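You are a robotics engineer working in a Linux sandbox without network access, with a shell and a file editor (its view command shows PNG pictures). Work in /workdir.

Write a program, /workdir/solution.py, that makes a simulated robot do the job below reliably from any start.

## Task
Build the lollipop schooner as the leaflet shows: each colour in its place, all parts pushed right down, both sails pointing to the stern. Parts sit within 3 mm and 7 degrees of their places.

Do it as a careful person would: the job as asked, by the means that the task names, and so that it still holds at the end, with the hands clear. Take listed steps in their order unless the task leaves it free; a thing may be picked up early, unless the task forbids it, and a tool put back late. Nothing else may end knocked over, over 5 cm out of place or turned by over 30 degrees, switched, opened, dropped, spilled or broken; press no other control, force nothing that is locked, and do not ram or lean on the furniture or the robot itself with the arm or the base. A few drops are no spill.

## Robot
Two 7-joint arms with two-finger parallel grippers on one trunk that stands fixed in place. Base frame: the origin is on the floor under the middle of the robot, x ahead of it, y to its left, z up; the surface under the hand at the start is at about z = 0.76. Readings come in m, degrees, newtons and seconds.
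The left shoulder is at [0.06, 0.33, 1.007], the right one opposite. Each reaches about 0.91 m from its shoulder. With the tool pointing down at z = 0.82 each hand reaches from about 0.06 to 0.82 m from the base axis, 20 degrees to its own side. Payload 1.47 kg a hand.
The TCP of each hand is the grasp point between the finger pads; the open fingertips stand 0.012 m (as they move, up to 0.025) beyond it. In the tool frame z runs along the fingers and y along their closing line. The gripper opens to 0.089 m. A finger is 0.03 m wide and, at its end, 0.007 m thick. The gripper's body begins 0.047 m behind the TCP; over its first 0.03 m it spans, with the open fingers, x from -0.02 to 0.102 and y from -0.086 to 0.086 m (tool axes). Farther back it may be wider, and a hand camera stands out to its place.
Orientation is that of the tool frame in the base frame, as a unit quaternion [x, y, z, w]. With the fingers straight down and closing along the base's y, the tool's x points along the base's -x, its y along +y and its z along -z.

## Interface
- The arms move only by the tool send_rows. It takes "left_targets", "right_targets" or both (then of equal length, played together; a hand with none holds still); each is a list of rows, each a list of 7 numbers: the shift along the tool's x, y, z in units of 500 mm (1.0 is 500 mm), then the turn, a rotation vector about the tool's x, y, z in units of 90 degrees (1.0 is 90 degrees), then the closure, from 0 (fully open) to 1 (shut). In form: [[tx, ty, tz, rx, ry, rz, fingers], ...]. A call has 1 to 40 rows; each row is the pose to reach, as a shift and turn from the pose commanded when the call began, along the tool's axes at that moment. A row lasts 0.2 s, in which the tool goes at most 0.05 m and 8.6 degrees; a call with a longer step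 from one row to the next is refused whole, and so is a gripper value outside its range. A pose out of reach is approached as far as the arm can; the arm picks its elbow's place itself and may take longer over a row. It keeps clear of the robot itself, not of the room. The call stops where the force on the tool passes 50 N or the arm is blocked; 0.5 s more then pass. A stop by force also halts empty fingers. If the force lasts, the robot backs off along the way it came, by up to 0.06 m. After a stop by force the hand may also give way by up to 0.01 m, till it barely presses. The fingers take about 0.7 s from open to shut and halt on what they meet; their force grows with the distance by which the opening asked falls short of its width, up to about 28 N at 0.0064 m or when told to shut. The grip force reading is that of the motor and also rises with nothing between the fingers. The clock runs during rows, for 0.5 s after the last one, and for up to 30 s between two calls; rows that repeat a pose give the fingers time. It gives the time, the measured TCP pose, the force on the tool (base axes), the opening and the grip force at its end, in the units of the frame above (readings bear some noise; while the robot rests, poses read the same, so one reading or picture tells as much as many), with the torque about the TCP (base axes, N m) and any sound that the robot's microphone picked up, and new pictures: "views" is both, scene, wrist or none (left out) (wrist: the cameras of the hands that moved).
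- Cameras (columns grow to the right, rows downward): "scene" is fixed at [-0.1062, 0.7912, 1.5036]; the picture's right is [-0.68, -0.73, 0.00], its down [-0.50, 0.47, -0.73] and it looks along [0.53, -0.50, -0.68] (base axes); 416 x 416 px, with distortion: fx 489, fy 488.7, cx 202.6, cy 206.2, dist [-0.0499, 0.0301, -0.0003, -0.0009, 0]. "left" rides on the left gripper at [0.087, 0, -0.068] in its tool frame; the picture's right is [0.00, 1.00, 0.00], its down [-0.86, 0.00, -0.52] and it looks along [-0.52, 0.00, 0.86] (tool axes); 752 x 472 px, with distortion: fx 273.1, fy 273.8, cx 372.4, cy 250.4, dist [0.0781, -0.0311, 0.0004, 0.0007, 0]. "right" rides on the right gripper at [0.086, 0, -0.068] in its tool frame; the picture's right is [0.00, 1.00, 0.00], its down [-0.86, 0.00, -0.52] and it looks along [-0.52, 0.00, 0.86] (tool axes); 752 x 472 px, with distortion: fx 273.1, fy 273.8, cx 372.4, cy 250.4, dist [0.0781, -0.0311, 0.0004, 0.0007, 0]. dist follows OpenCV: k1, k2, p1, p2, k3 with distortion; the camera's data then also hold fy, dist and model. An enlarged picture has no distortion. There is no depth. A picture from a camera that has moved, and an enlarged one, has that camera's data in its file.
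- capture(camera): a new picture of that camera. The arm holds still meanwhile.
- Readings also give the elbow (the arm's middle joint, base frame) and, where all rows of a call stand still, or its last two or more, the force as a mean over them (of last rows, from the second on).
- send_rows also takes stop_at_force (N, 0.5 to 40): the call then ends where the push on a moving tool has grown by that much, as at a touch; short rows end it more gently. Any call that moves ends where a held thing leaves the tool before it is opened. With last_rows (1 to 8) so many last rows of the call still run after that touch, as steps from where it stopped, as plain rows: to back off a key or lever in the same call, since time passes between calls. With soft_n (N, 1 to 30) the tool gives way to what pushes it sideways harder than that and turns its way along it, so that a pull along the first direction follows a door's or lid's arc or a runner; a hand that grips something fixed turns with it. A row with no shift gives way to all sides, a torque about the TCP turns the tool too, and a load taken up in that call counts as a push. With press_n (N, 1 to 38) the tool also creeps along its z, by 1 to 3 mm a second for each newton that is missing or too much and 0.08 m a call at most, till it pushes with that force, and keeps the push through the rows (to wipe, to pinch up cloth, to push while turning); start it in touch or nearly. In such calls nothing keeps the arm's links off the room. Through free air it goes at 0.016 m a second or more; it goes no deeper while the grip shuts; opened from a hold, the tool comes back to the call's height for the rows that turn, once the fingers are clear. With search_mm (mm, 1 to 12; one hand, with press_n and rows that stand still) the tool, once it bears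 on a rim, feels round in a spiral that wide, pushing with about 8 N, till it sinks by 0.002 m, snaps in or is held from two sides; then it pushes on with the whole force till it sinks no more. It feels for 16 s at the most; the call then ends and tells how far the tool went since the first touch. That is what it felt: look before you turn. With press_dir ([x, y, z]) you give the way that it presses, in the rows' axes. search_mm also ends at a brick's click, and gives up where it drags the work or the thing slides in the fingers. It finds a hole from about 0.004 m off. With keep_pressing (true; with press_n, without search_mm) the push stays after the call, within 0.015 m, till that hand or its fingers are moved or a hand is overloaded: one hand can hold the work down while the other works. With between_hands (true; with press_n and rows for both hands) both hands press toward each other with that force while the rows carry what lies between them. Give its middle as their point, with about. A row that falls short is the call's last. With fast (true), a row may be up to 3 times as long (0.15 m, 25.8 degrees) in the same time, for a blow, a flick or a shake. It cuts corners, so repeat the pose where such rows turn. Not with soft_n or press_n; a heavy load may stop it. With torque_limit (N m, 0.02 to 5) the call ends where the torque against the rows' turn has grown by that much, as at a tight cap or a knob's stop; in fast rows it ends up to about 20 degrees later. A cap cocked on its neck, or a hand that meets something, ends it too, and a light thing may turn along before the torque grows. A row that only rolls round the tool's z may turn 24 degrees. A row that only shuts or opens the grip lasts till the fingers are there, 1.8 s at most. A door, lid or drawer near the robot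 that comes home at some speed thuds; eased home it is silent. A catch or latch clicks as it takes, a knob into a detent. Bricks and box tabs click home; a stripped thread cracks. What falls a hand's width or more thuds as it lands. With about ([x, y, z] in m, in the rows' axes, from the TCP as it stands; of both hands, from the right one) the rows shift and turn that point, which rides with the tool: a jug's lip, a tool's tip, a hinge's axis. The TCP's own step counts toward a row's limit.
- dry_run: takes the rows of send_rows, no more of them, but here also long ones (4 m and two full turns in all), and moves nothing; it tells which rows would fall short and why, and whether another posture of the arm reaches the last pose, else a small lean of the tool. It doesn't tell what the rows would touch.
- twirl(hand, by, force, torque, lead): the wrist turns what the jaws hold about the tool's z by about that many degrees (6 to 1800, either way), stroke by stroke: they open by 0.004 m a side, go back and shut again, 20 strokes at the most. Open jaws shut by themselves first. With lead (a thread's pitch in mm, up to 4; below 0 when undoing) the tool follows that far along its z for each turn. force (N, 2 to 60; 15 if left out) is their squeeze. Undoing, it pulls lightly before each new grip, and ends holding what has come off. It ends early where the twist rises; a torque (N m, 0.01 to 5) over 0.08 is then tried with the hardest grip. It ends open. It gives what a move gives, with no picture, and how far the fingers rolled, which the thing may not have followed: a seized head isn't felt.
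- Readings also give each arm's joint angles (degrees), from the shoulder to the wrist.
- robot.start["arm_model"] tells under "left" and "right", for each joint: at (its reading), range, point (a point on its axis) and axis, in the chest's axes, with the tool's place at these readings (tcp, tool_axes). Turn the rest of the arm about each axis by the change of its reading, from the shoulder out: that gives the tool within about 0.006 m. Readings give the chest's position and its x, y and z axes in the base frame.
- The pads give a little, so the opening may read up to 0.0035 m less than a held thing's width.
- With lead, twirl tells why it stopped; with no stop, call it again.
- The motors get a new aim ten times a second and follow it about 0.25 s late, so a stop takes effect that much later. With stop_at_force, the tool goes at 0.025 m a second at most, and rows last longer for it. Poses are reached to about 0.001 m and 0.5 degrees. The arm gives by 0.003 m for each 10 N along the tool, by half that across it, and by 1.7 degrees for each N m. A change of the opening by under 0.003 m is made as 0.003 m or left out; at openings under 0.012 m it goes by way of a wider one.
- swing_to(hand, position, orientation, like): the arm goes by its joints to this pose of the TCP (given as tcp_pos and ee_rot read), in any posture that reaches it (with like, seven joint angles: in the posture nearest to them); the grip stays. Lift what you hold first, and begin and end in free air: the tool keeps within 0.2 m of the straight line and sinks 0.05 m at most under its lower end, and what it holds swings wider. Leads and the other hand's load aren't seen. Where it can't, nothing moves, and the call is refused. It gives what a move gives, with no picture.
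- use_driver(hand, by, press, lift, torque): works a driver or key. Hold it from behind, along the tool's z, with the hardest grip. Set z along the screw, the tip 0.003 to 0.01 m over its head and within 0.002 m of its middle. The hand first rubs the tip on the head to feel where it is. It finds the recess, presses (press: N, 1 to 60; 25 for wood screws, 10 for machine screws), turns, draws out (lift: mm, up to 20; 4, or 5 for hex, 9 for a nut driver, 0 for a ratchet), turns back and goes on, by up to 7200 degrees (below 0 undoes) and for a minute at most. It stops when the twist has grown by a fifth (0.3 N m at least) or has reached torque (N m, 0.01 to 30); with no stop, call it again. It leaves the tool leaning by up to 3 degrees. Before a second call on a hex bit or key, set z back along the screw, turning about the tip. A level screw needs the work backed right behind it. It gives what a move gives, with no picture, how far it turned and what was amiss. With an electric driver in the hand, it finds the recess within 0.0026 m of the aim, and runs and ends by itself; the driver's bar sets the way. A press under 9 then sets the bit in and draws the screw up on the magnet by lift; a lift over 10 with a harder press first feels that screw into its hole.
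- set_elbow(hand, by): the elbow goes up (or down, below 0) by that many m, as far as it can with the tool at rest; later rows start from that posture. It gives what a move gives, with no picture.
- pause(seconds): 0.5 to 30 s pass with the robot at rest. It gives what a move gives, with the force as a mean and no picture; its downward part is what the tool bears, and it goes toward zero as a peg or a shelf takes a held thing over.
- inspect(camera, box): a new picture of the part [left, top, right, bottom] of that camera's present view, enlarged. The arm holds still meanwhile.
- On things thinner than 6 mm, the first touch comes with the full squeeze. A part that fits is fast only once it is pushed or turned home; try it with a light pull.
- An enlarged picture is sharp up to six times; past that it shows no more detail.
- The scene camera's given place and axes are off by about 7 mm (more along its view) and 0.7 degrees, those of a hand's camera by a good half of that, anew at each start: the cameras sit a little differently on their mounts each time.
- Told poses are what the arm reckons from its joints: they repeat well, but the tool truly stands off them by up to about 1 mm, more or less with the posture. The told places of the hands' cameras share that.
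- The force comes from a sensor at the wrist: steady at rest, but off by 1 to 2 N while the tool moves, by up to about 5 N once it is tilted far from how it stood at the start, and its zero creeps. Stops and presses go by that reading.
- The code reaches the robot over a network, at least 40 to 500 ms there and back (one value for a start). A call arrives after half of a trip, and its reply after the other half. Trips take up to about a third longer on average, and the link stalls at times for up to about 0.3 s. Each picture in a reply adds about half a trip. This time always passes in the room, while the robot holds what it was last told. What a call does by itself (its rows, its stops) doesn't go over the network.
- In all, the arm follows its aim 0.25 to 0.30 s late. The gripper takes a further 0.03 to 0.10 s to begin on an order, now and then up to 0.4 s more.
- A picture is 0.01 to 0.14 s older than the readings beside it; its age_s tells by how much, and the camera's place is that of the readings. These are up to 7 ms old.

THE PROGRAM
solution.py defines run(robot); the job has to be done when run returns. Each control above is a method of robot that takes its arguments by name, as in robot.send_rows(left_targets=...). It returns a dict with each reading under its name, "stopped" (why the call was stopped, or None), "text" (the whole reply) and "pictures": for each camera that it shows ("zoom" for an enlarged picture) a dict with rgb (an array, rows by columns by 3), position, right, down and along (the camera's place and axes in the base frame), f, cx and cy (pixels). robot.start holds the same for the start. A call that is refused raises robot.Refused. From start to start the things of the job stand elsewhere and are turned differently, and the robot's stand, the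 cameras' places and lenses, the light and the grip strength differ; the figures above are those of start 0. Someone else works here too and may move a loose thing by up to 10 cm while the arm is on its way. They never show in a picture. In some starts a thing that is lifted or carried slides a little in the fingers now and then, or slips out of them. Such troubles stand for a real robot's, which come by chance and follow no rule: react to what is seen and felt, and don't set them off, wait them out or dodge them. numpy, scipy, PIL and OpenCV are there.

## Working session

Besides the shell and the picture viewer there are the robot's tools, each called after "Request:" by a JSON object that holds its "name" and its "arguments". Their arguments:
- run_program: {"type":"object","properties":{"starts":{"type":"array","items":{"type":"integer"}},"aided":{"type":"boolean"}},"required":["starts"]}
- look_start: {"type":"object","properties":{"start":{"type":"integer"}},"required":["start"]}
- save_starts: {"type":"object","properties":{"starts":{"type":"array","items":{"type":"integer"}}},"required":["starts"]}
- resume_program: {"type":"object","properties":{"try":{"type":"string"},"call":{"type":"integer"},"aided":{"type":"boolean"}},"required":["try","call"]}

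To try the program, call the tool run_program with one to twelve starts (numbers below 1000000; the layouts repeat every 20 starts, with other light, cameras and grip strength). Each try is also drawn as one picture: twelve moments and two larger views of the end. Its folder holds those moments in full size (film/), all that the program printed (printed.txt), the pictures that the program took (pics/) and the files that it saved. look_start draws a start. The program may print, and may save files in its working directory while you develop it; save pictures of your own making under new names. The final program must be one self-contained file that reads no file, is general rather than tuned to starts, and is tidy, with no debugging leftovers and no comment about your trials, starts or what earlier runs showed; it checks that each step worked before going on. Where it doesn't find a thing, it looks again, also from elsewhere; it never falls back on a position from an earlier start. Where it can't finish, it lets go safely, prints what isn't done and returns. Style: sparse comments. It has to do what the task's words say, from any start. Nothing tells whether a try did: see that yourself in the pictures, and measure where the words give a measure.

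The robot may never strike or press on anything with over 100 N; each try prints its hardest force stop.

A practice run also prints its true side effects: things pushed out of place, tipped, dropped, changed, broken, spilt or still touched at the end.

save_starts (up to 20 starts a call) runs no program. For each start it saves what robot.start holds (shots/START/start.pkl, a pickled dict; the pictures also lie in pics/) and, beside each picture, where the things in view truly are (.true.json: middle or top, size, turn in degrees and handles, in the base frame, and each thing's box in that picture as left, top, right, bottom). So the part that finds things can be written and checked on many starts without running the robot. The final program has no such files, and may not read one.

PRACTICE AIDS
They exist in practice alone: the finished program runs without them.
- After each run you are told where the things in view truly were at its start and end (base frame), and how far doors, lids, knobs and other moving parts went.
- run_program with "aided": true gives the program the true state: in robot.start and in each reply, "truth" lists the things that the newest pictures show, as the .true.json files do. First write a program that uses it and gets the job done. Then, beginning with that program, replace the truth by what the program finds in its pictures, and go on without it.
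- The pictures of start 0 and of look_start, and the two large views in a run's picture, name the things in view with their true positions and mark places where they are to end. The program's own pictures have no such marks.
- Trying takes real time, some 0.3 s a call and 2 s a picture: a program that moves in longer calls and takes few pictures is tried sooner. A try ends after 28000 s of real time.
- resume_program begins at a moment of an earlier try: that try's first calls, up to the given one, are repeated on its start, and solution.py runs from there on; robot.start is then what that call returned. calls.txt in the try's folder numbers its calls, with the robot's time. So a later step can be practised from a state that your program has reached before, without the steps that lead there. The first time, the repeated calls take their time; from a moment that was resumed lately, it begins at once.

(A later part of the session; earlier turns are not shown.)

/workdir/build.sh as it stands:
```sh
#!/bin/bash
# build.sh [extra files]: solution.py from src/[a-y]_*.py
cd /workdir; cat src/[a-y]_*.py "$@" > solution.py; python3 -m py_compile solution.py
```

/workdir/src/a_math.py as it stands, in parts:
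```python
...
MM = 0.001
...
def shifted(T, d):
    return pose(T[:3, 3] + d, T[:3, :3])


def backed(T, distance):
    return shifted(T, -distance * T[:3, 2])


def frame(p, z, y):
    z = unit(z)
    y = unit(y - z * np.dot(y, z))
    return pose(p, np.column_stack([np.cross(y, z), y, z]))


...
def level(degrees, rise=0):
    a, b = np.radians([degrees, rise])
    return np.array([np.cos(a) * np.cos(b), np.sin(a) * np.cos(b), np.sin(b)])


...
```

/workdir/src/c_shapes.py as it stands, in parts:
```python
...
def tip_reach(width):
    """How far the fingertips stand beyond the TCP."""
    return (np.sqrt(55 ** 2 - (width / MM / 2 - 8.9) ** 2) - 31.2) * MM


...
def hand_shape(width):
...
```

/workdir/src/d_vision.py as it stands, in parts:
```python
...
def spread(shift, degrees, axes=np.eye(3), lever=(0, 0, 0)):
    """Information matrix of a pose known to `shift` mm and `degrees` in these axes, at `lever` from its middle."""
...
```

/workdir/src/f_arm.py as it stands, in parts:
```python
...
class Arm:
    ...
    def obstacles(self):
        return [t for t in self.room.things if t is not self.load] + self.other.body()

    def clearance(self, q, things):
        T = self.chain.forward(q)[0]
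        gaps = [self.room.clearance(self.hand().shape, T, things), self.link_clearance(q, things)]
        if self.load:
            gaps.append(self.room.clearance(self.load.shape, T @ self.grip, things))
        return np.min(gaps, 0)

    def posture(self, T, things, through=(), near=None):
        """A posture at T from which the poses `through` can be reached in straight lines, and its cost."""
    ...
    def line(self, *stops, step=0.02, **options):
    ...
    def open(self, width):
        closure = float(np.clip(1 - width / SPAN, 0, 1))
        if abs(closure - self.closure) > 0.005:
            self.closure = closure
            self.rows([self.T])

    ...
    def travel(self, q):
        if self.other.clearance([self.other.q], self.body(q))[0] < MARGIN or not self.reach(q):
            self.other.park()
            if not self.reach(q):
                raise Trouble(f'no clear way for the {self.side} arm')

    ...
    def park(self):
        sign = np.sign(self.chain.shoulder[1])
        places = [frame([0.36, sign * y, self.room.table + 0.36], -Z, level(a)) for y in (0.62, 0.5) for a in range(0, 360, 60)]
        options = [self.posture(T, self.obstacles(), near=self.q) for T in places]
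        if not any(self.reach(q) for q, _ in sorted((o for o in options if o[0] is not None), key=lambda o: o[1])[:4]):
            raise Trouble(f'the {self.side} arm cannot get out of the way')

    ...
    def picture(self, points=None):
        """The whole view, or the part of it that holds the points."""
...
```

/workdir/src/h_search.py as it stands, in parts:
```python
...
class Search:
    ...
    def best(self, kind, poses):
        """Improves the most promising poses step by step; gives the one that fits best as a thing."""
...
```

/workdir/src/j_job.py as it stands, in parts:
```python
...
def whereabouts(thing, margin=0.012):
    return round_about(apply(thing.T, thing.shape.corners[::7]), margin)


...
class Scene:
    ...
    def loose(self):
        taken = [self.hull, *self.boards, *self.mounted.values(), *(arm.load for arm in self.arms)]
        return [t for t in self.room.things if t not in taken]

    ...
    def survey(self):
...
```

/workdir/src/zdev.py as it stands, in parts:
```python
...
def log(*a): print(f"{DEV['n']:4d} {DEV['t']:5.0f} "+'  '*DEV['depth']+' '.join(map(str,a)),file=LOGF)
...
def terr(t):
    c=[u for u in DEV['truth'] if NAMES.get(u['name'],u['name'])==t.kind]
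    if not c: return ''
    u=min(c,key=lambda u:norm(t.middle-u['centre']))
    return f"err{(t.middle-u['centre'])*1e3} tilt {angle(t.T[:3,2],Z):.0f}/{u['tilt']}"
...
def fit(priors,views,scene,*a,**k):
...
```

```bash
cd /workdir; for f in runs/00[7-9]*/printed.txt runs/01[0-4]*/printed.txt; do echo "## $f"; cut -c1-170 $f | head -14; done | head -110; cat src/dev1.py | head -30
```

```text
## runs/007_start0/printed.txt
swing right [0.0004 0.2562] [-0.6  0.4  0.3 -0.1  0.4  0.1 -0.3] None 2.0
swing left [0.0004 0.1621] [-0.2 -0.   0.1 -0.   0.   0.1 -0.1] None 1.1
mast grip [383.2 448.5 926.1] F [ 0.2  0.3 -0.2] w 0.01 g 27.6 None []
lift [383.4 449.1 956.3] F [-0.1  0.2 -0.3] w 0.01 g 28.1 None []
mast touch [430.  239.9 961.6] F [-0.4  0.3  0.1] w 0.01 g 27.8 stopped in row 4 (left hand): the force on the tool changed by as much as was asked; the commanded pose no
mast press [430.1 240.2 946.6] F [-0.2  0.2 -0.2] w 0.01 g 27.8 None []
8|right_finger_force: 0.0|right_joint angles: [53.1, -43.6, -29.3, 125.5, -19.7, 94.1, -150.3]|right_elbow: [-0.021, -0.481, 1.251]|left joints allow a turn about the too
[([0.381, 0.524, 0.867], -88.0, 0), ([0.43, 0.241, 0.881], -86.0, 0)]
swing left [0.0005 0.2529] [ 3.7  0.1 -3.4  0.1 -0.5 -0.   0.6] None 6.0
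sail grip [463.3 433.7 850. ] F [0.9 0.  0. ] w 0.0028 g 24.5 None []
lift [463.2 434.5 900.4] F [-0.2  0.1 -0.2] w 0.0028 g 24.3 None []
swing left [0.0004 0.2698] [ 0.2 -0.  -0.2 -0.  -0.1  0.2 -0.2] None 3.4
swing right [0.0006 0.2762] [ 0.1 -0.3  0.1 -0.2 -0.3  0.6  0.2] None 43.0
sail touch [ 404.9  234.8 1002.4] F [-0.7  0.2 -0.4] w 0.0028 g 25.0 stopped in row 19 (left hand): the force on the tool changed by as much as was asked; the commanded p
## runs/008_start0/printed.txt
[ 0. -0.  1.] [ 0.4308 -0.0685  0.7721]
swing right [0.0003 0.2462] [ 3.   0.1 -3.2 -0.1  0.4  0.2 -0.4] None 4.3
rudder at [433.4 -69.6 796.1] F [0.1 0.1 0.4] w 0.0376 g 0.0 None []
rudder grip [433.4 -69.6 796.1] F [0.3 0.1 0.6] w 0.024 g 27.9 None []
swing right [0.0006 0.1797] [ 9.4  0.1 -9.2  0.  -0.7 -0.3  0.5] None 2.0
swing left [0.0003 0.3332] [-1.3 -0.   1.2 -0.2  0.1  0.3  0.1] None 3.7
rud at [ 425.8   69.3 1019.4] F [-0.2  0.2 -0.1] w 0.0296 g 0.1 None []
rud B [ 425.8   69.4 1019.4] F [-0.2  0.1 -0.1] w 0.014 g 27.8 None []
rud A [448.7   6.7 990.3] F [0.3 0.2 0.1] w 0.024 g 28.1 None []
rud away [ 449.2  -50.7 1046.6] F [0.3 0.1 0.3] w 0.04 g 0.1 None []
swing right [0.0005 0.2807] [ 0.2  0.  -0.2  0.1  0.1 -0.1  0.2] None 2.4
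swing left [0.0005 0.2748] [ 0.  -0.2  0.   0.  -0.  -0.1  0.2] None 8.4
rud touch [315.6 219.9 854.7] F [-0.6  0.9  0.4] w 0.014 g 27.8 stopped in row 8 (left hand): the force on the tool changed by as much as was asked; the commanded pose no
   left 17.4
## runs/009_start0/printed.txt
 via [ 0.59 -0.09  1.08] [-57. -24.  79. 117.   1.  34. 121.] [-1. -1.  0. -0.  1.  1. -1.]
Traceback (most recent call last):
  File "solution.py", line 275, in run
    R.swing(back(frame([0.4,0.0,1.0],unit([0,1,-0.3]),X),0.0)); L.swing(frame([0.4,0.22,0.9],unit([0,-1,-0.1]),-X)); L.shot('cabin_under'); L.swing(parkL)
    ~~~~~~~^^^^^^^^^^^^^^^^^^^^^^^^^^^^^^^^^^^^^^^^^^^^^^^^^^^
  File "solution.py", line 227, in swing
    s.o=s.r.swing_to(hand=s.side,position=Tk[:3,3].tolist(),orientation=Rotation.from_matrix(Tk[:3,:3]).as_quat().tolist(),like=np.degrees(qk).tolist())
        ~~~~~~~~~~~~^^^^^^^^^^^^^^^^^^^^^^^^^^^^^^^^^^^^^^^^^^^^^^^^^^^^^^^^^^^^^^^^^^^^^^^^^^^^^^^^^^^^^^^^^^^^^^^^^^^^^^^^^^^^^^^^^^^^^^^^^^^^^^^^^^^^
## runs/010_start0/printed.txt
Traceback (most recent call last):
  File "solution.py", line 275, in run
    R.swing(back(frame([0.4,0.0,1.0],unit([0,1,-0.3]),X),0.0)); L.swing(frame([0.4,0.22,0.9],unit([0,-1,-0.1]),-X)); L.shot('cabin_under'); L.swing(parkL)
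    ~~~~~~~^^^^^^^^^^^^^^^^^^^^^^^^^^^^^^^^^^^^^^^^^^^^^^^^^^^
  File "solution.py", line 229, in swing
    s.o=s.r.swing_to(hand=s.side,position=T[:3,3].tolist(),orientation=Rotation.from_matrix(T[:3,:3]).as_quat().tolist(),like=np.degrees(q).tolist())
        ~~~~~~~~~~~~^^^^^^^^^^^^^^^^^^^^^^^^^^^^^^^^^^^^^^^^^^^^^^^^^^^^^^^^^^^^^^^^^^^^^^^^^^^^^^^^^^^^^^^^^^^^^^^^^^^^^^^^^^^^^^^^^^^^^^^^^^^^^^^^^
## runs/011_start0/printed.txt
 via [0.28 0.58 1.13] [-82. -31.  22. 117.  12.  92. 148.] [ 1.  0. -0. -0. -0. -0.  0.]
90
## runs/012_start0/printed.txt
line True [0.41 0.02 0.92] tilt 13 turn 44 [-64. -46.  88. 116.  62.  77. 115.]
line True [0.4  0.03 0.94] tilt 25 turn 44 [-61. -42.  83. 122.  69.  78.  66.]
line True [0.4  0.03 0.96] tilt 38 turn 44 [-58. -37.  78. 127.  77.  79.  17.]
line True [0.39 0.02 0.97] tilt 50 turn 44 [-55. -32.  73. 133.  85.  80. -32.]
line True [0.4  0.01 0.99] tilt 62 turn 43 [-52. -28.  69. 138.  93.  82. -81.]
line True [0.4 0.  1. ] tilt 73 turn 43 [ -49.  -23.   64.  144.  101.   83. -130.]
 False [0.4  0.08 1.  ] tilt 85 turn 76 [  1.  17.  25. 121.  83.  80. 155.]
 False [ 0.41 -0.34  1.09] tilt 48 turn 165 [-95.   5.  75. 103.  28. 112.  75.]
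 True [ 0.31 -0.17  1.01] tilt 24 turn 135 [  47.  -22.   -1.  131.  -17.   88. -150.]
 True [ 0.51 -0.02  1.06] tilt 25 turn 50 [ 111.  -17.  -74.  115.   -9.   47. -145.]
 True [ 0.47 -0.07  1.11] tilt 4 turn 83 [ 66.   5. -37.  88.   4.  91. 125.]
 True [ 0.48 -0.04  1.09] tilt 17 turn 60 [102.  43. -93.  83.  26.  96. 165.]
 True [0.49 0.04 1.05] tilt 25 turn 138 [ 97.   6. -52. 107. -15.  52.  65.]
 True [ 0.38 -0.08  0.98] tilt 61 turn 73 [-15. -46.  72. 145. -24.  45. 150.]
## runs/013_start0/printed.txt
swing left [  0.1684 118.0012] [ -78.   26.   57.  143.   56.   76. -150.] [ 22.2 -35.5 -32.   -8.4 -21.6   5.1 124.3] stopped (left hand): the force on the tool passed i
cabin touch [371.6 229.8 841.4] F [-0.1  0.7  0.8] w 0.0416 g 27.3 stopped in row 5 (right hand): the force on the tool changed by as much as was asked; the commanded pos
   left -0.6
cabin press [372.  230.3 841.3] F [-0.9 -2.   8.8] w 0.0416 g 28.0 None []
   left -0.7
swing right [0.0002 0.1146] [   6.   -2.   20.  128.    1.   54. -155.] [ 6.1  0.1 -6.1 -0.1 -0.2  0.2  0.2] None
buoy at [ 456.3 -138.2  794.7] F [0.1 0.1 0.1] w 0.0536 g 0.0 None []
buoy grip [ 456.3 -138.2  794.8] F [0.2 0.1 0.2] w 0.0384 g 27.6 None []
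buoy touch [371.9 229.5 861.5] F [-0.3 -0.5  3.2] w 0.0384 g 27.8 None []
   left -0.7
buoy press [372.1 230.2 861.8] F [-1.1 -2.2  9.9] w 0.0384 g 27.8 None []
   left -0.4
lol at [505.4  18.9 820.7] F [-0.2 -0.3  1.2] w 0.0204 g 0.0 stopped in row 2 (right hand): the force on the tool changed by as much as was asked; the commanded pose now 
lol grip [505.   18.2 820.5] F [0.3 0.  0.2] w 0.0 g 20.5 None []
## runs/014_start0/printed.txt
swing right [0.0004 0.1324] [ 50.   3. -39. 117.  31.  59.  85.] [-10.1  -0.3  10.4   0.   -0.6  -0.3   0.5] None
lol at [ 528.2 -131.6  851.8] F [0.2 0.2 0.4] w 0.04 g 0.0 None []
lol grip [ 528.2 -131.6  852. ] F [0.3 0.1 0.8] w 0.022 g 27.8 None []
a at [ 399.9   36.1 1027.8] F [-0.1  0.2  0. ] w 0.0196 g 0.1 None []
a B [ 400.    36.1 1027.6] F [1.1 0.2 0.2] w 0.0028 g 24.3 None []
a A [ 399.6  -14.6 1058.4] F [ 0.2 -0.4 -0.1] w 0.022 g 28.3 None []
a away [ 399.8  -84.  1098.3] F [0.4 0.  0.2] w 0.0424 g 0.0 None []
b at [ 398.9  -14.2 1058.4] F [ 0.3 -0.2 -0.1] w 0.0424 g 0.0 None []
b B [ 399.2  -14.4 1058.4] F [0.6 0.6 0. ] w 0.0152 g 28.0 None []
b A [ 399.9   35.6 1028.4] F [ 0.2 -0.1  0. ] w 0.0024 g 24.3 None []
b away [ 400.   101.3 1074.7] F [-0.3  0.  -0.3] w 0.02 g 0.0 None []
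lol touch [506.3 213.2 889.3] F [ 0.  -0.1  0.9] w 0.0152 g 28.1 stopped in row 4 (right hand): the force on the tool changed by as much as was asked; the commanded pose 
   left 16.7
lol search [506.2 213.6 862.3] F [-1.1  1.   7.1] w 0.0152 g 27.8 None []
import pickle, time
np.set_printoptions(precision=4,suppress=True,linewidth=200)
MOUNT=frame([0.0866,0,-0.0683],[-0.517,0,0.856],[-0.856,0,-0.517])
LOG=[]
class Arm:
    def __init__(s, robot, side):
        s.r, s.side = robot, side; s.o=S=robot.start; s.g=1.0 if S[side+'_finger_force']>10 else 1-S[side+'_gripper_width']/0.0888
        s.g=float(np.clip(s.g,0,1))
        s.chain=Chain(S['arm_model'][side],pose(S['chest position'],np.array(S['chest axes']).T))
    @property
    def T(s): return pose(s.o[s.side+'_tcp_pos'],Rotation.from_quat(s.o[s.side+'_ee_rot']).as_matrix())
    @property
    def q(s): return np.radians(s.o[s.side+'_joint angles'])
    def rows(s,rows,**kw):
        s.o = s.r.send_rows(**{s.side + '_targets': [list(map(float,r)) for r in rows]}, **kw); return s.o
    def line(s, T, step=0.045, hold=1, **kw):
        D=inv(s.T)@T; d=D[:3,3]; w=np.degrees(rotvec(D[:3,:3]))
        n = int(max(np.linalg.norm(d) / step, np.linalg.norm(w) / 8, 0)) + 1
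        rows = [list(d * k / n / 0.5) + list(w * k / n / 90) + [s.g] for k in range(1, n + 1)]
        rows+=[rows[-1]]*hold
        return s.rows(rows,**kw)
    def grip(s,g):
        s.g=g; return s.rows([[0]*6+[g]])
    def swing(s,T,q=None):
        if q is None:
            Q,c=s.chain.postures(T)
            q=Q[np.argmin(c+0.1*((Q-s.q)**2).sum(1))]
        t=s.o['time']
        n=int(np.abs(q-s.q).max()/(0.8 if s.g>0.99 else 2))+1; q0=s.q
        for k in range(1,n):
```

```bash
cd /workdir; cat > hook.py <<'E'
B.survey()
R=B.arms[1]; L=B.arms[0]; L.park()
last={}
orig=R.read
def rd(reply,*a,last=last,orig=orig): last.update(reply); return orig(reply,*a)
R.read=rd
for w in (34,30,26,22,18,34,25,34,24,34,23):
    R.open(w*MM); log('free',w,R.width*1e3,last['right_finger_force'])
lol=[t for t in B.loose() if 'lollipop' in t.kind]
lol.sort(key=lambda t:-t.T[2,2])
odd=int(os.getcwd()[-1])%2
for t,ws in zip(lol,[(26,25.5,25),(24.5,),(24,),(23.5,)] if odd else [(25.3,),(24.7,),(23,),(22,)]):
    c=t.T[:3,3]; best=None
    for a in range(0,360,15):
        T=frame(c+Z*(tip_reach(0.026)-0.008),-Z,level(a))
        if t.T[2,2]<0.8 and abs(level(a)@t.T[:3,2])>0.3: continue
        room=B.room.clearance(hand_shape(0.036),np.array([T,backed(T,0.03)]),[u for u in B.room.things if u is not t]).min()
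        q,cost=R.posture(backed(T,0.06),R.obstacles(),[T],R.q)
        if q is not None and room>0.002 and (best is None or cost-200*room<best[0]): best=(cost-200*room,q,T)
    if best is None: log('skip',t.kind); continue
    R.open(0.036); R.travel(best[1]); T=best[2]
    before=t.T; fit({t:spread([1.5,1.5,0.7],3)},[R.picture(whereabouts(t,0.02))],B.room.things,(4,2.5,1.5)); T=shifted(T,t.T[:3,3]-before[:3,3])
    R.line(T,step=0.005,stop_at_force=3)
    for w in ws:
        R.open(0.033); R.open(w*MM); log('GRIP',t.kind,c*1e3,w,R.width*1e3,last['right_finger_force'],R.force)
        R.line(shifted(T,0.015*Z),step=0.005); R.picture(); log('  lifted',R.width*1e3,last['right_finger_force'],R.force,terr(t))
        R.line(shifted(T,0.001*Z),step=0.003,stop_at_force=2); R.open(0.036); R.line(T)
    R.line(backed(T,0.06))
E
./build.sh src/zdev.py
```

```text
(no output)
```

Request:
{"name": "run_program", "arguments": {"starts": [36,31], "aided": true}}

```text
start 36: the program ran to its end; ended at 162 s after 90 calls; force stops 0; side effects: none; picture: runs/020_start36/film.png
truly, at the start (base frame, m): boat hull middle [0.348, 0.055, 0.789], turned -99.0 degrees; mast middle [0.342, 0.385, 0.867], turned -90.0 degrees; red sail middle [0.487, 0.297, 0.817], turned -90.0 degrees; yellow pennant middle [0.274, 0.254, 0.765], turned 92.0 degrees; mast middle [0.342, 0.31, 0.867], turned -90.0 degrees; white sail middle [0.422, 0.307, 0.817], turned -90.0 degrees; blue pennant middle [0.419, 0.4, 0.779], turned -86.0 degrees; red lollipop middle [0.481, -0.206, 0.811], turned -94.0 degrees; teal lollipop middle [0.475, -0.267, 0.811], turned -94.0 degrees; teal lollipop middle [0.454, -0.493, 0.769], turned -148.0 degrees; red lollipop middle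 [0.472, -0.326, 0.811], turned -94.0 degrees; white cabin middle [0.391, -0.337, 0.786], turned -143.0 degrees; small lifebuoy middle [0.417, -0.182, 0.775], turned 110.0 degrees; red rudder middle [0.425, -0.244, 0.775], turned 137.0 degrees; rigging board middle [0.412, 0.365, 0.782], turned -90.0 degrees; lollipop board middle [0.399, -0.291, 0.785], turned -94.0 degrees
truly, at the end (base frame, m): boat hull middle [0.348, 0.055, 0.789], turned -99.0 degrees; mast middle [0.342, 0.385, 0.867], turned -90.0 degrees; red sail middle [0.487, 0.297, 0.817], turned -90.0 degrees; yellow pennant middle [0.274, 0.254, 0.765], turned 92.0 degrees; mast middle [0.342, 0.31, 0.867], turned -90.0 degrees; white sail middle [0.422, 0.307, 0.817], turned -90.0 degrees; blue pennant middle [0.419, 0.4, 0.779], turned -86.0 degrees; red lollipop middle [0.482, -0.205, 0.811], turned -96.0 degrees; teal lollipop middle [0.474, -0.268, 0.811], turned -94.0 degrees; teal lollipop middle [0.455, -0.493, 0.769], turned -150.0 degrees; red lollipop middle [0.472, -0.325, 0.811], turned -97.0 degrees; white cabin middle [0.391, -0.337, 0.786], turned -143.0 degrees; small lifebuoy middle [0.417, -0.182, 0.775], turned 110.0 degrees; red rudder middle [0.425, -0.244, 0.775], turned 137.0 degrees; lollipop board middle [0.399, -0.291, 0.785], turned -94.0 degrees; striped menu card middle [0.627, -0.404, 0.799], turned -121.0 degrees
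calls 90 time 162 real 148 cpu 18

start 31: the program ran to its end; ended at 124 s after 85 calls; force stops 0; side effects: none; picture: runs/020_start31/film.png
truly, at the start (base frame, m): boat hull middle [0.51, 0.115, 0.789], turned -136.0 degrees; mast middle [0.432, 0.449, 0.867], turned -90.0 degrees; red sail middle [0.577, 0.363, 0.817], turned -90.0 degrees; yellow pennant middle [0.556, 0.541, 0.779], turned 80.0 degrees; mast middle [0.432, 0.374, 0.867], turned -90.0 degrees; white sail middle [0.512, 0.373, 0.817], turned -90.0 degrees; blue pennant middle [0.557, 0.478, 0.779], turned -90.0 degrees; red lollipop middle [0.609, -0.121, 0.782], turned 172.0 degrees; teal lollipop middle [0.576, -0.183, 0.811], turned -93.0 degrees; teal lollipop middle [0.52, -0.343, 0.782], turned -120.0 degrees; red lollipop middle [0.528, -0.23, 0.782], turned 21.0 degrees; white cabin middle [0.459, -0.096, 0.786], turned 48.0 degrees; small lifebuoy middle [0.394, -0.342, 0.774], turned 67.0 degrees; red rudder middle [0.392, -0.211, 0.775], turned 143.0 degrees; lollipop board middle [0.501, -0.208, 0.785], turned -93.0 degrees; rigging board middle [0.502, 0.43, 0.782], turned -90.0 degrees
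truly, at the end (base frame, m): boat hull middle [0.51, 0.115, 0.789], turned -136.0 degrees; mast middle [0.432, 0.449, 0.867], turned -90.0 degrees; red sail middle [0.577, 0.363, 0.817], turned -90.0 degrees; yellow pennant middle [0.556, 0.541, 0.779], turned 80.0 degrees; mast middle [0.432, 0.374, 0.867], turned -90.0 degrees; white sail middle [0.512, 0.373, 0.817], turned -90.0 degrees; blue pennant middle [0.557, 0.478, 0.779], turned -90.0 degrees; red lollipop middle [0.608, -0.121, 0.782], turned 172.0 degrees; teal lollipop middle [0.575, -0.18, 0.811], turned -105.0 degrees; teal lollipop middle [0.521, -0.345, 0.774], turned -117.0 degrees; red lollipop middle [0.528, -0.23, 0.782], turned 21.0 degrees; white cabin middle [0.459, -0.096, 0.786], turned 48.0 degrees; small lifebuoy middle [0.394, -0.342, 0.774], turned 67.0 degrees; red rudder middle [0.392, -0.211, 0.775], turned 143.0 degrees; lollipop board middle [0.501, -0.208, 0.785], turned -93.0 degrees; striped menu card middle [0.727, -0.354, 0.799], turned -121.0 degrees
calls 85 time 124 real 126 cpu 17
```

```bash
cd /workdir; for s in 36 31; do grep -v 'search\|survey' runs/020_start$s/log.txt | cut -c1-170; done
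```

```text
  33    58 > park left 
  35    75 free 34 34.0 0.1
  36    77 free 30 30.0 0.0
  37    79 free 26 26.0 0.1
  38    80 free 22 22.0 0.0
  39    81 free 18 18.0 0.1
  40    82 free 34 34.0 0.1
  41    83 free 25 24.8 0.0
  42    85 free 34 34.0 0.1
  43    86 free 24 24.0 0.0
  44    88 free 34 34.0 0.0
  45    89 free 23 22.8 0.1
  48    93 fit5 <module> red lollipop sup 0.78/179 moved[0.8 2.7 2.4] 1.2deg sd[0.3 0.4 0.4] err[1.3 2.6 2.4] tilt 0/0
  51   101 GRIP red lollipop [ 472.7 -325.9  837. ] 25.3 25.6 1.0 [-0.3  0.2  0.2]
  53   103   lifted 25.6 1.2 [-0.2  0.   0.1] err[  0.3   1.6 -11.6] tilt 0/1
  59   112 fit6 <module> red lollipop sup 0.79/170 moved[0.2 2.5 2.7] 1.5deg sd[0.3 0.4 0.4] err[0.9 2.6 3. ] tilt 1/0
  62   118 GRIP red lollipop [ 481.5 -206.3  837.3] 24.7 25.6 1.2 [-0.3  0.1  0.3]
  64   120   lifted 25.6 1.7 [-0.3  0.2  0. ] err[  0.9   2.6 -12. ] tilt 1/1
  70   129 fit7 <module> teal lollipop sup 0.79/175 moved[1.2 1.9 3.3] 1.4deg sd[0.1 0.4 0.4] err[1.6 2.8 3.1] tilt 3/2
  73   136 GRIP teal lollipop [ 474.4 -267.2  836.7] 23 25.6 8.0 [-0.1  0.2  0.3]
  75   138   lifted 25.6 7.6 [-0.3 -0.1  0.1] err[  1.6   2.8 -10.9] tilt 3/1
  81   146 fit8 <module> teal lollipop sup 0.83/260 moved[1.4 2.5 3. ] 1.7deg sd[0.  0.2 0.3] err[2.8 2.6 4.1] tilt 78/80
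  84   153 GRIP teal lollipop [ 453.7 -467.4  774.9] 22 26.0 8.0 [-0.2  0.2  0.4]
  86   155   lifted 26.0 7.7 [-0.3 -0.2  0. ] err[  1.8   2.6 -10.9] tilt 78/80
  90   162 END real 148 cpu 18
  36    50 > park left 
  38    65 free 34 33.5 0.1
  39    67 free 30 29.5 0.1
  40    68 free 26 25.6 0.1
  41    70 free 22 21.6 0.1
  42    71 free 18 17.6 0.0
  43    72 free 34 33.5 0.1
  44    73 free 25 24.5 0.1
  45    74 free 34 33.5 0.1
  46    75 free 24 23.8 0.0
  47    76 free 34 33.5 0.0
  48    77 free 23 22.3 0.0
  51    80 fit5 <module> teal lollipop sup 0.76/170 moved[-1.8  1.   3.9] 1.5deg sd[0.1 0.5 0.4] err[-2.3 -0.6  2.8] tilt 3/2
  54    86 GRIP teal lollipop [ 574.8 -185.7  835.8] 26 26.3 1.2 [ 1.1 -0.2  0.8]
  56    87   lifted 25.6 0.1 [-0.4 -0.3  0.1] err[-1.3 -3.6  2.8] tilt 3/6
  57    89 STOP send_rows stopped in row 6 (right hand): the force on the tool changed by as much as was asked; the commanded pose now lies on the row's line, as far alon
  61    94 GRIP teal lollipop [ 574.8 -185.7  835.8] 25.5 25.9 0.7 [-0.6  0.   0.3]
  63    95   lifted 25.9 0.3 [-0.3 -0.1  0.1] err[ -2.3  -4.6 -11.2] tilt 3/5
  68   102 GRIP teal lollipop [ 574.8 -185.7  835.8] 25 25.6 1.9 [-0.3  0.   0.5]
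  70   103   lifted 25.6 1.4 [-0.3  0.1  0.1] err[ -1.3  -3.6 -11.2] tilt 3/6
  76   111 fit6 <module> teal lollipop sup 0.78/260 moved[-0.2  1.   0.9] 1.5deg sd[0.2 0.2 0.5] err[-0.1 -2.5  1.2] tilt 89/90
  79   117 GRIP teal lollipop [ 497.5 -332.7  782.3] 24.5 26.3 3.5 [-0.2 -0.1  0.3]
  81   118   lifted 26.3 4.2 [-0.4  0.2  0. ] err[  0.9  -0.5 -13.8] tilt 89/90
  85   124 skip red lollipop
  85   124 skip red lollipop
  85   124 END real 126 cpu 17
```

```bash
cd /workdir; sed -i 's/^for w in (34,30.*/for w in (34,):/; s/\[(26,25.5,25),(24.5,),(24,),(23.5,)\] if odd else \[(25.3,),(24.7,),(23,),(22,)\]/[(24,23.7,23.4,22.5),(21,),(24,),(24,)] if odd else [(24.2,23.8,21.5),(20.5,),(19,),(17,)]/' hook.py; grep -n 'odd else' hook.py
```

```text
12:for t,ws in zip(lol,[(24,23.7,23.4,22.5),(21,),(24,),(24,)] if odd else [(24.2,23.8,21.5),(20.5,),(19,),(17,)]):
```

Request:
{"name": "run_program", "arguments": {"starts": [56,51], "aided": true}}

```text
start 56: the program ran to its end; ended at 144 s after 94 calls; force stops 0; side effects: none; picture: runs/021_start56/film.png
truly, at the start (base frame, m): boat hull middle [0.348, 0.055, 0.789], turned -99.0 degrees; mast middle [0.342, 0.385, 0.867], turned -90.0 degrees; red sail middle [0.487, 0.297, 0.817], turned -90.0 degrees; yellow pennant middle [0.274, 0.254, 0.765], turned 92.0 degrees; mast middle [0.342, 0.31, 0.867], turned -90.0 degrees; white sail middle [0.422, 0.307, 0.817], turned -90.0 degrees; blue pennant middle [0.419, 0.4, 0.779], turned -86.0 degrees; red lollipop middle [0.481, -0.206, 0.811], turned -94.0 degrees; teal lollipop middle [0.475, -0.267, 0.811], turned -94.0 degrees; teal lollipop middle [0.454, -0.493, 0.769], turned -148.0 degrees; red lollipop middle [0.472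, -0.326, 0.811], turned -94.0 degrees; white cabin middle [0.391, -0.337, 0.786], turned -143.0 degrees; small lifebuoy middle [0.417, -0.182, 0.775], turned 110.0 degrees; red rudder middle [0.425, -0.244, 0.775], turned 137.0 degrees; lollipop board middle [0.399, -0.291, 0.785], turned -94.0 degrees; rigging board middle [0.412, 0.365, 0.782], turned -90.0 degrees
truly, at the end (base frame, m): boat hull middle [0.348, 0.055, 0.789], turned -99.0 degrees; mast middle [0.342, 0.385, 0.867], turned -90.0 degrees; red sail middle [0.487, 0.297, 0.817], turned -90.0 degrees; yellow pennant middle [0.274, 0.254, 0.765], turned 92.0 degrees; mast middle [0.342, 0.31, 0.867], turned -90.0 degrees; white sail middle [0.422, 0.307, 0.817], turned -90.0 degrees; blue pennant middle [0.419, 0.4, 0.779], turned -86.0 degrees; red lollipop middle [0.479, -0.205, 0.811], turned -96.0 degrees; teal lollipop middle [0.475, -0.268, 0.811], turned -95.0 degrees; teal lollipop middle [0.454, -0.493, 0.769], turned -150.0 degrees; red lollipop middle [0.473, -0.325, 0.811], turned -94.0 degrees; white cabin middle [0.391, -0.337, 0.786], turned -143.0 degrees; small lifebuoy middle [0.417, -0.182, 0.775], turned 110.0 degrees; red rudder middle [0.425, -0.244, 0.775], turned 137.0 degrees; lollipop board middle [0.399, -0.291, 0.785], turned -94.0 degrees; striped menu card middle [0.627, -0.404, 0.799], turned -121.0 degrees
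calls 94 time 144 real 144 cpu 18

start 51: the program ran to its end; ended at 129 s after 83 calls; force stops 0; side effects: none; picture: runs/021_start51/film.png
truly, at the start (base frame, m): boat hull middle [0.51, 0.115, 0.789], turned -136.0 degrees; mast middle [0.432, 0.449, 0.867], turned -90.0 degrees; red sail middle [0.577, 0.363, 0.817], turned -90.0 degrees; yellow pennant middle [0.556, 0.541, 0.779], turned 80.0 degrees; mast middle [0.432, 0.374, 0.867], turned -90.0 degrees; white sail middle [0.512, 0.373, 0.817], turned -90.0 degrees; blue pennant middle [0.557, 0.478, 0.779], turned -90.0 degrees; red lollipop middle [0.609, -0.121, 0.782], turned 172.0 degrees; teal lollipop middle [0.576, -0.183, 0.811], turned -93.0 degrees; teal lollipop middle [0.52, -0.343, 0.782], turned -120.0 degrees; red lollipop middle [0.528, -0.23, 0.782], turned 21.0 degrees; white cabin middle [0.459, -0.096, 0.786], turned 48.0 degrees; small lifebuoy middle [0.394, -0.342, 0.774], turned 67.0 degrees; red rudder middle [0.392, -0.211, 0.775], turned 143.0 degrees; lollipop board middle [0.501, -0.208, 0.785], turned -93.0 degrees; rigging board middle [0.502, 0.43, 0.782], turned -90.0 degrees
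truly, at the end (base frame, m): boat hull middle [0.51, 0.115, 0.789], turned -136.0 degrees; mast middle [0.432, 0.449, 0.867], turned -90.0 degrees; red sail middle [0.577, 0.363, 0.817], turned -90.0 degrees; yellow pennant middle [0.556, 0.541, 0.779], turned 80.0 degrees; mast middle [0.432, 0.374, 0.867], turned -90.0 degrees; white sail middle [0.512, 0.373, 0.817], turned -90.0 degrees; blue pennant middle [0.557, 0.478, 0.779], turned -90.0 degrees; red lollipop middle [0.609, -0.121, 0.782], turned 172.0 degrees; teal lollipop middle [0.576, -0.184, 0.811], turned -89.0 degrees; teal lollipop middle [0.523, -0.344, 0.774], turned -119.0 degrees; red lollipop middle [0.528, -0.23, 0.782], turned 21.0 degrees; white cabin middle [0.459, -0.096, 0.786], turned 48.0 degrees; small lifebuoy middle [0.394, -0.342, 0.774], turned 67.0 degrees; red rudder middle [0.392, -0.211, 0.775], turned 143.0 degrees; lollipop board middle [0.501, -0.208, 0.785], turned -93.0 degrees; striped menu card middle [0.727, -0.354, 0.799], turned -121.0 degrees
calls 83 time 129 real 130 cpu 17
```

```bash
cd /workdir; for s in 56 51; do grep -v 'search\|survey' runs/021_start$s/log.txt | cut -c1-170; done
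```

```text
  33    49 > park left 
  35    65 free 34 33.7 0.0
  38    68 fit5 <module> red lollipop sup 0.75/175 moved[-0.6  2.   2.7] 1.6deg sd[0.3 0.4 0.4] err[-0.6  1.1  2.7] tilt 0/0
  41    75 STOP send_rows stopped in row 1 (right hand): the held thing left the tool; the commanded pose is now the measured one {}
  41    75 GRIP red lollipop [ 480.6 -207.2  837. ] 24.2 25.2 2.1 [-0.1  0.  -0.1]
  43    76   lifted 25.2 1.8 [-0.3 -0.1 -0.4] err[ -0.6   1.1 -12.3] tilt 0/2
  48    83 GRIP red lollipop [ 480.6 -207.2  837. ] 23.8 25.2 2.1 [ 0.4 -0.4  0.1]
  50    84   lifted 25.2 2.2 [ 0.5  0.  -0.4] err[  0.4   0.1 -11.3] tilt 0/2
  55    91 GRIP red lollipop [ 480.6 -207.2  837. ] 21.5 24.400000000000002 8.4 [-0.2  0.4 -0.4]
  57    93   lifted 24.400000000000002 8.1 [ 0.2  0.4 -0.3] err[ -0.6   0.1 -11.3] tilt 0/3
  63   100 fit6 <module> red lollipop sup 0.78/175 moved[1.  2.  3.2] 1.9deg sd[0.2 0.4 0.4] err[0.2 1.4 3.4] tilt 1/0
  66   106 GRIP red lollipop [ 471.7 -326.7  837.1] 20.5 25.5 13.0 [0.1 0.2 0. ]
  68   107   lifted 25.5 12.6 [ 0.1 -0.1 -0.4] err[  0.2   1.4 -11.6] tilt 1/1
  74   115 fit7 <module> teal lollipop sup 0.74/185 moved[0.9 1.1 3.3] 0.6deg sd[0.1 0.4 0.4] err[0.1 1.1 3.3] tilt 3/3
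  77   121 GRIP teal lollipop [ 473.5 -268.   836.9] 19 25.5 14.2 [ 0.4  0.4 -0.1]
  79   123   lifted 25.5 14.2 [ 0.3 -0.1 -0.6] err[  0.1   1.1 -10.7] tilt 3/2
  80   125 STOP send_rows stopped in row 6 (right hand): the force on the tool changed by as much as was asked; the commanded pose now lies on the row's line, as far alon
  85   131 fit8 <module> teal lollipop sup 0.84/260 moved[1.6 2.6 3.3] 1.0deg sd[0.  0.2 0.3] err[1.4 1.7 4.7] tilt 78/80
  88   137 GRIP teal lollipop [ 452.3 -468.5  775.4] 17 24.1 20.2 [ 0.3  0.6 -0.1]
  90   138   lifted 24.1 20.4 [-0.1  0.3 -0.4] err[  1.4   1.7 -10.3] tilt 78/81
  94   144 END real 144 cpu 18
  37    55 > park left 
  39    72 free 34 33.5 0.0
  42    75 fit5 <module> teal lollipop sup 0.77/167 moved[-2.4  1.9  3.5] 0.9deg sd[0.3 0.3 0.4] err[-1.2  1.1  2. ] tilt 3/2
  45    81 GRIP teal lollipop [ 576.1 -184.3  835.5] 24 26.0 3.5 [ 0.1  0.  -0.4]
  47    83   lifted 26.0 4.2 [ 0.   0.  -0.8] err[ -1.2   1.1 -13. ] tilt 3/3
  52    89 GRIP teal lollipop [ 576.1 -184.3  835.5] 23.7 26.0 4.0 [-0.1  0.3 -0.2]
  54    91   lifted 26.0 4.3 [-0.3  0.  -0.7] err[ -2.2   1.1 -13. ] tilt 3/3
  59    98 GRIP teal lollipop [ 576.1 -184.3  835.5] 23.4 26.0 4.0 [-0.1  0.2  0.1]
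  61   100   lifted 26.0 4.3 [-0.1  0.3 -0.6] err[ -1.2   1.1 -13. ] tilt 3/3
  66   106 GRIP teal lollipop [ 576.1 -184.3  835.5] 22.5 25.5 6.5 [-0.3  0.  -0.4]
  68   108   lifted 25.5 6.5 [-0.3  0.1 -0.5] err[ -1.2   2.1 -13. ] tilt 3/3
  74   115 fit6 <module> teal lollipop sup 0.82/260 moved[-2.3  1.9  0.8] 1.0deg sd[0.2 0.2 0.4] err[-0.1  0.8  1.4] tilt 89/90
  77   122 GRIP teal lollipop [ 499.6 -331.3  782.7] 21 26.0 13.2 [-0.2  0.4 -0.2]
  79   123   lifted 26.0 12.5 [ 0.1  0.3 -0.5] err[ -0.1   0.8 -13.6] tilt 89/90
  83   129 skip red lollipop
  83   129 skip red lollipop
  83   129 END real 130 cpu 17
```

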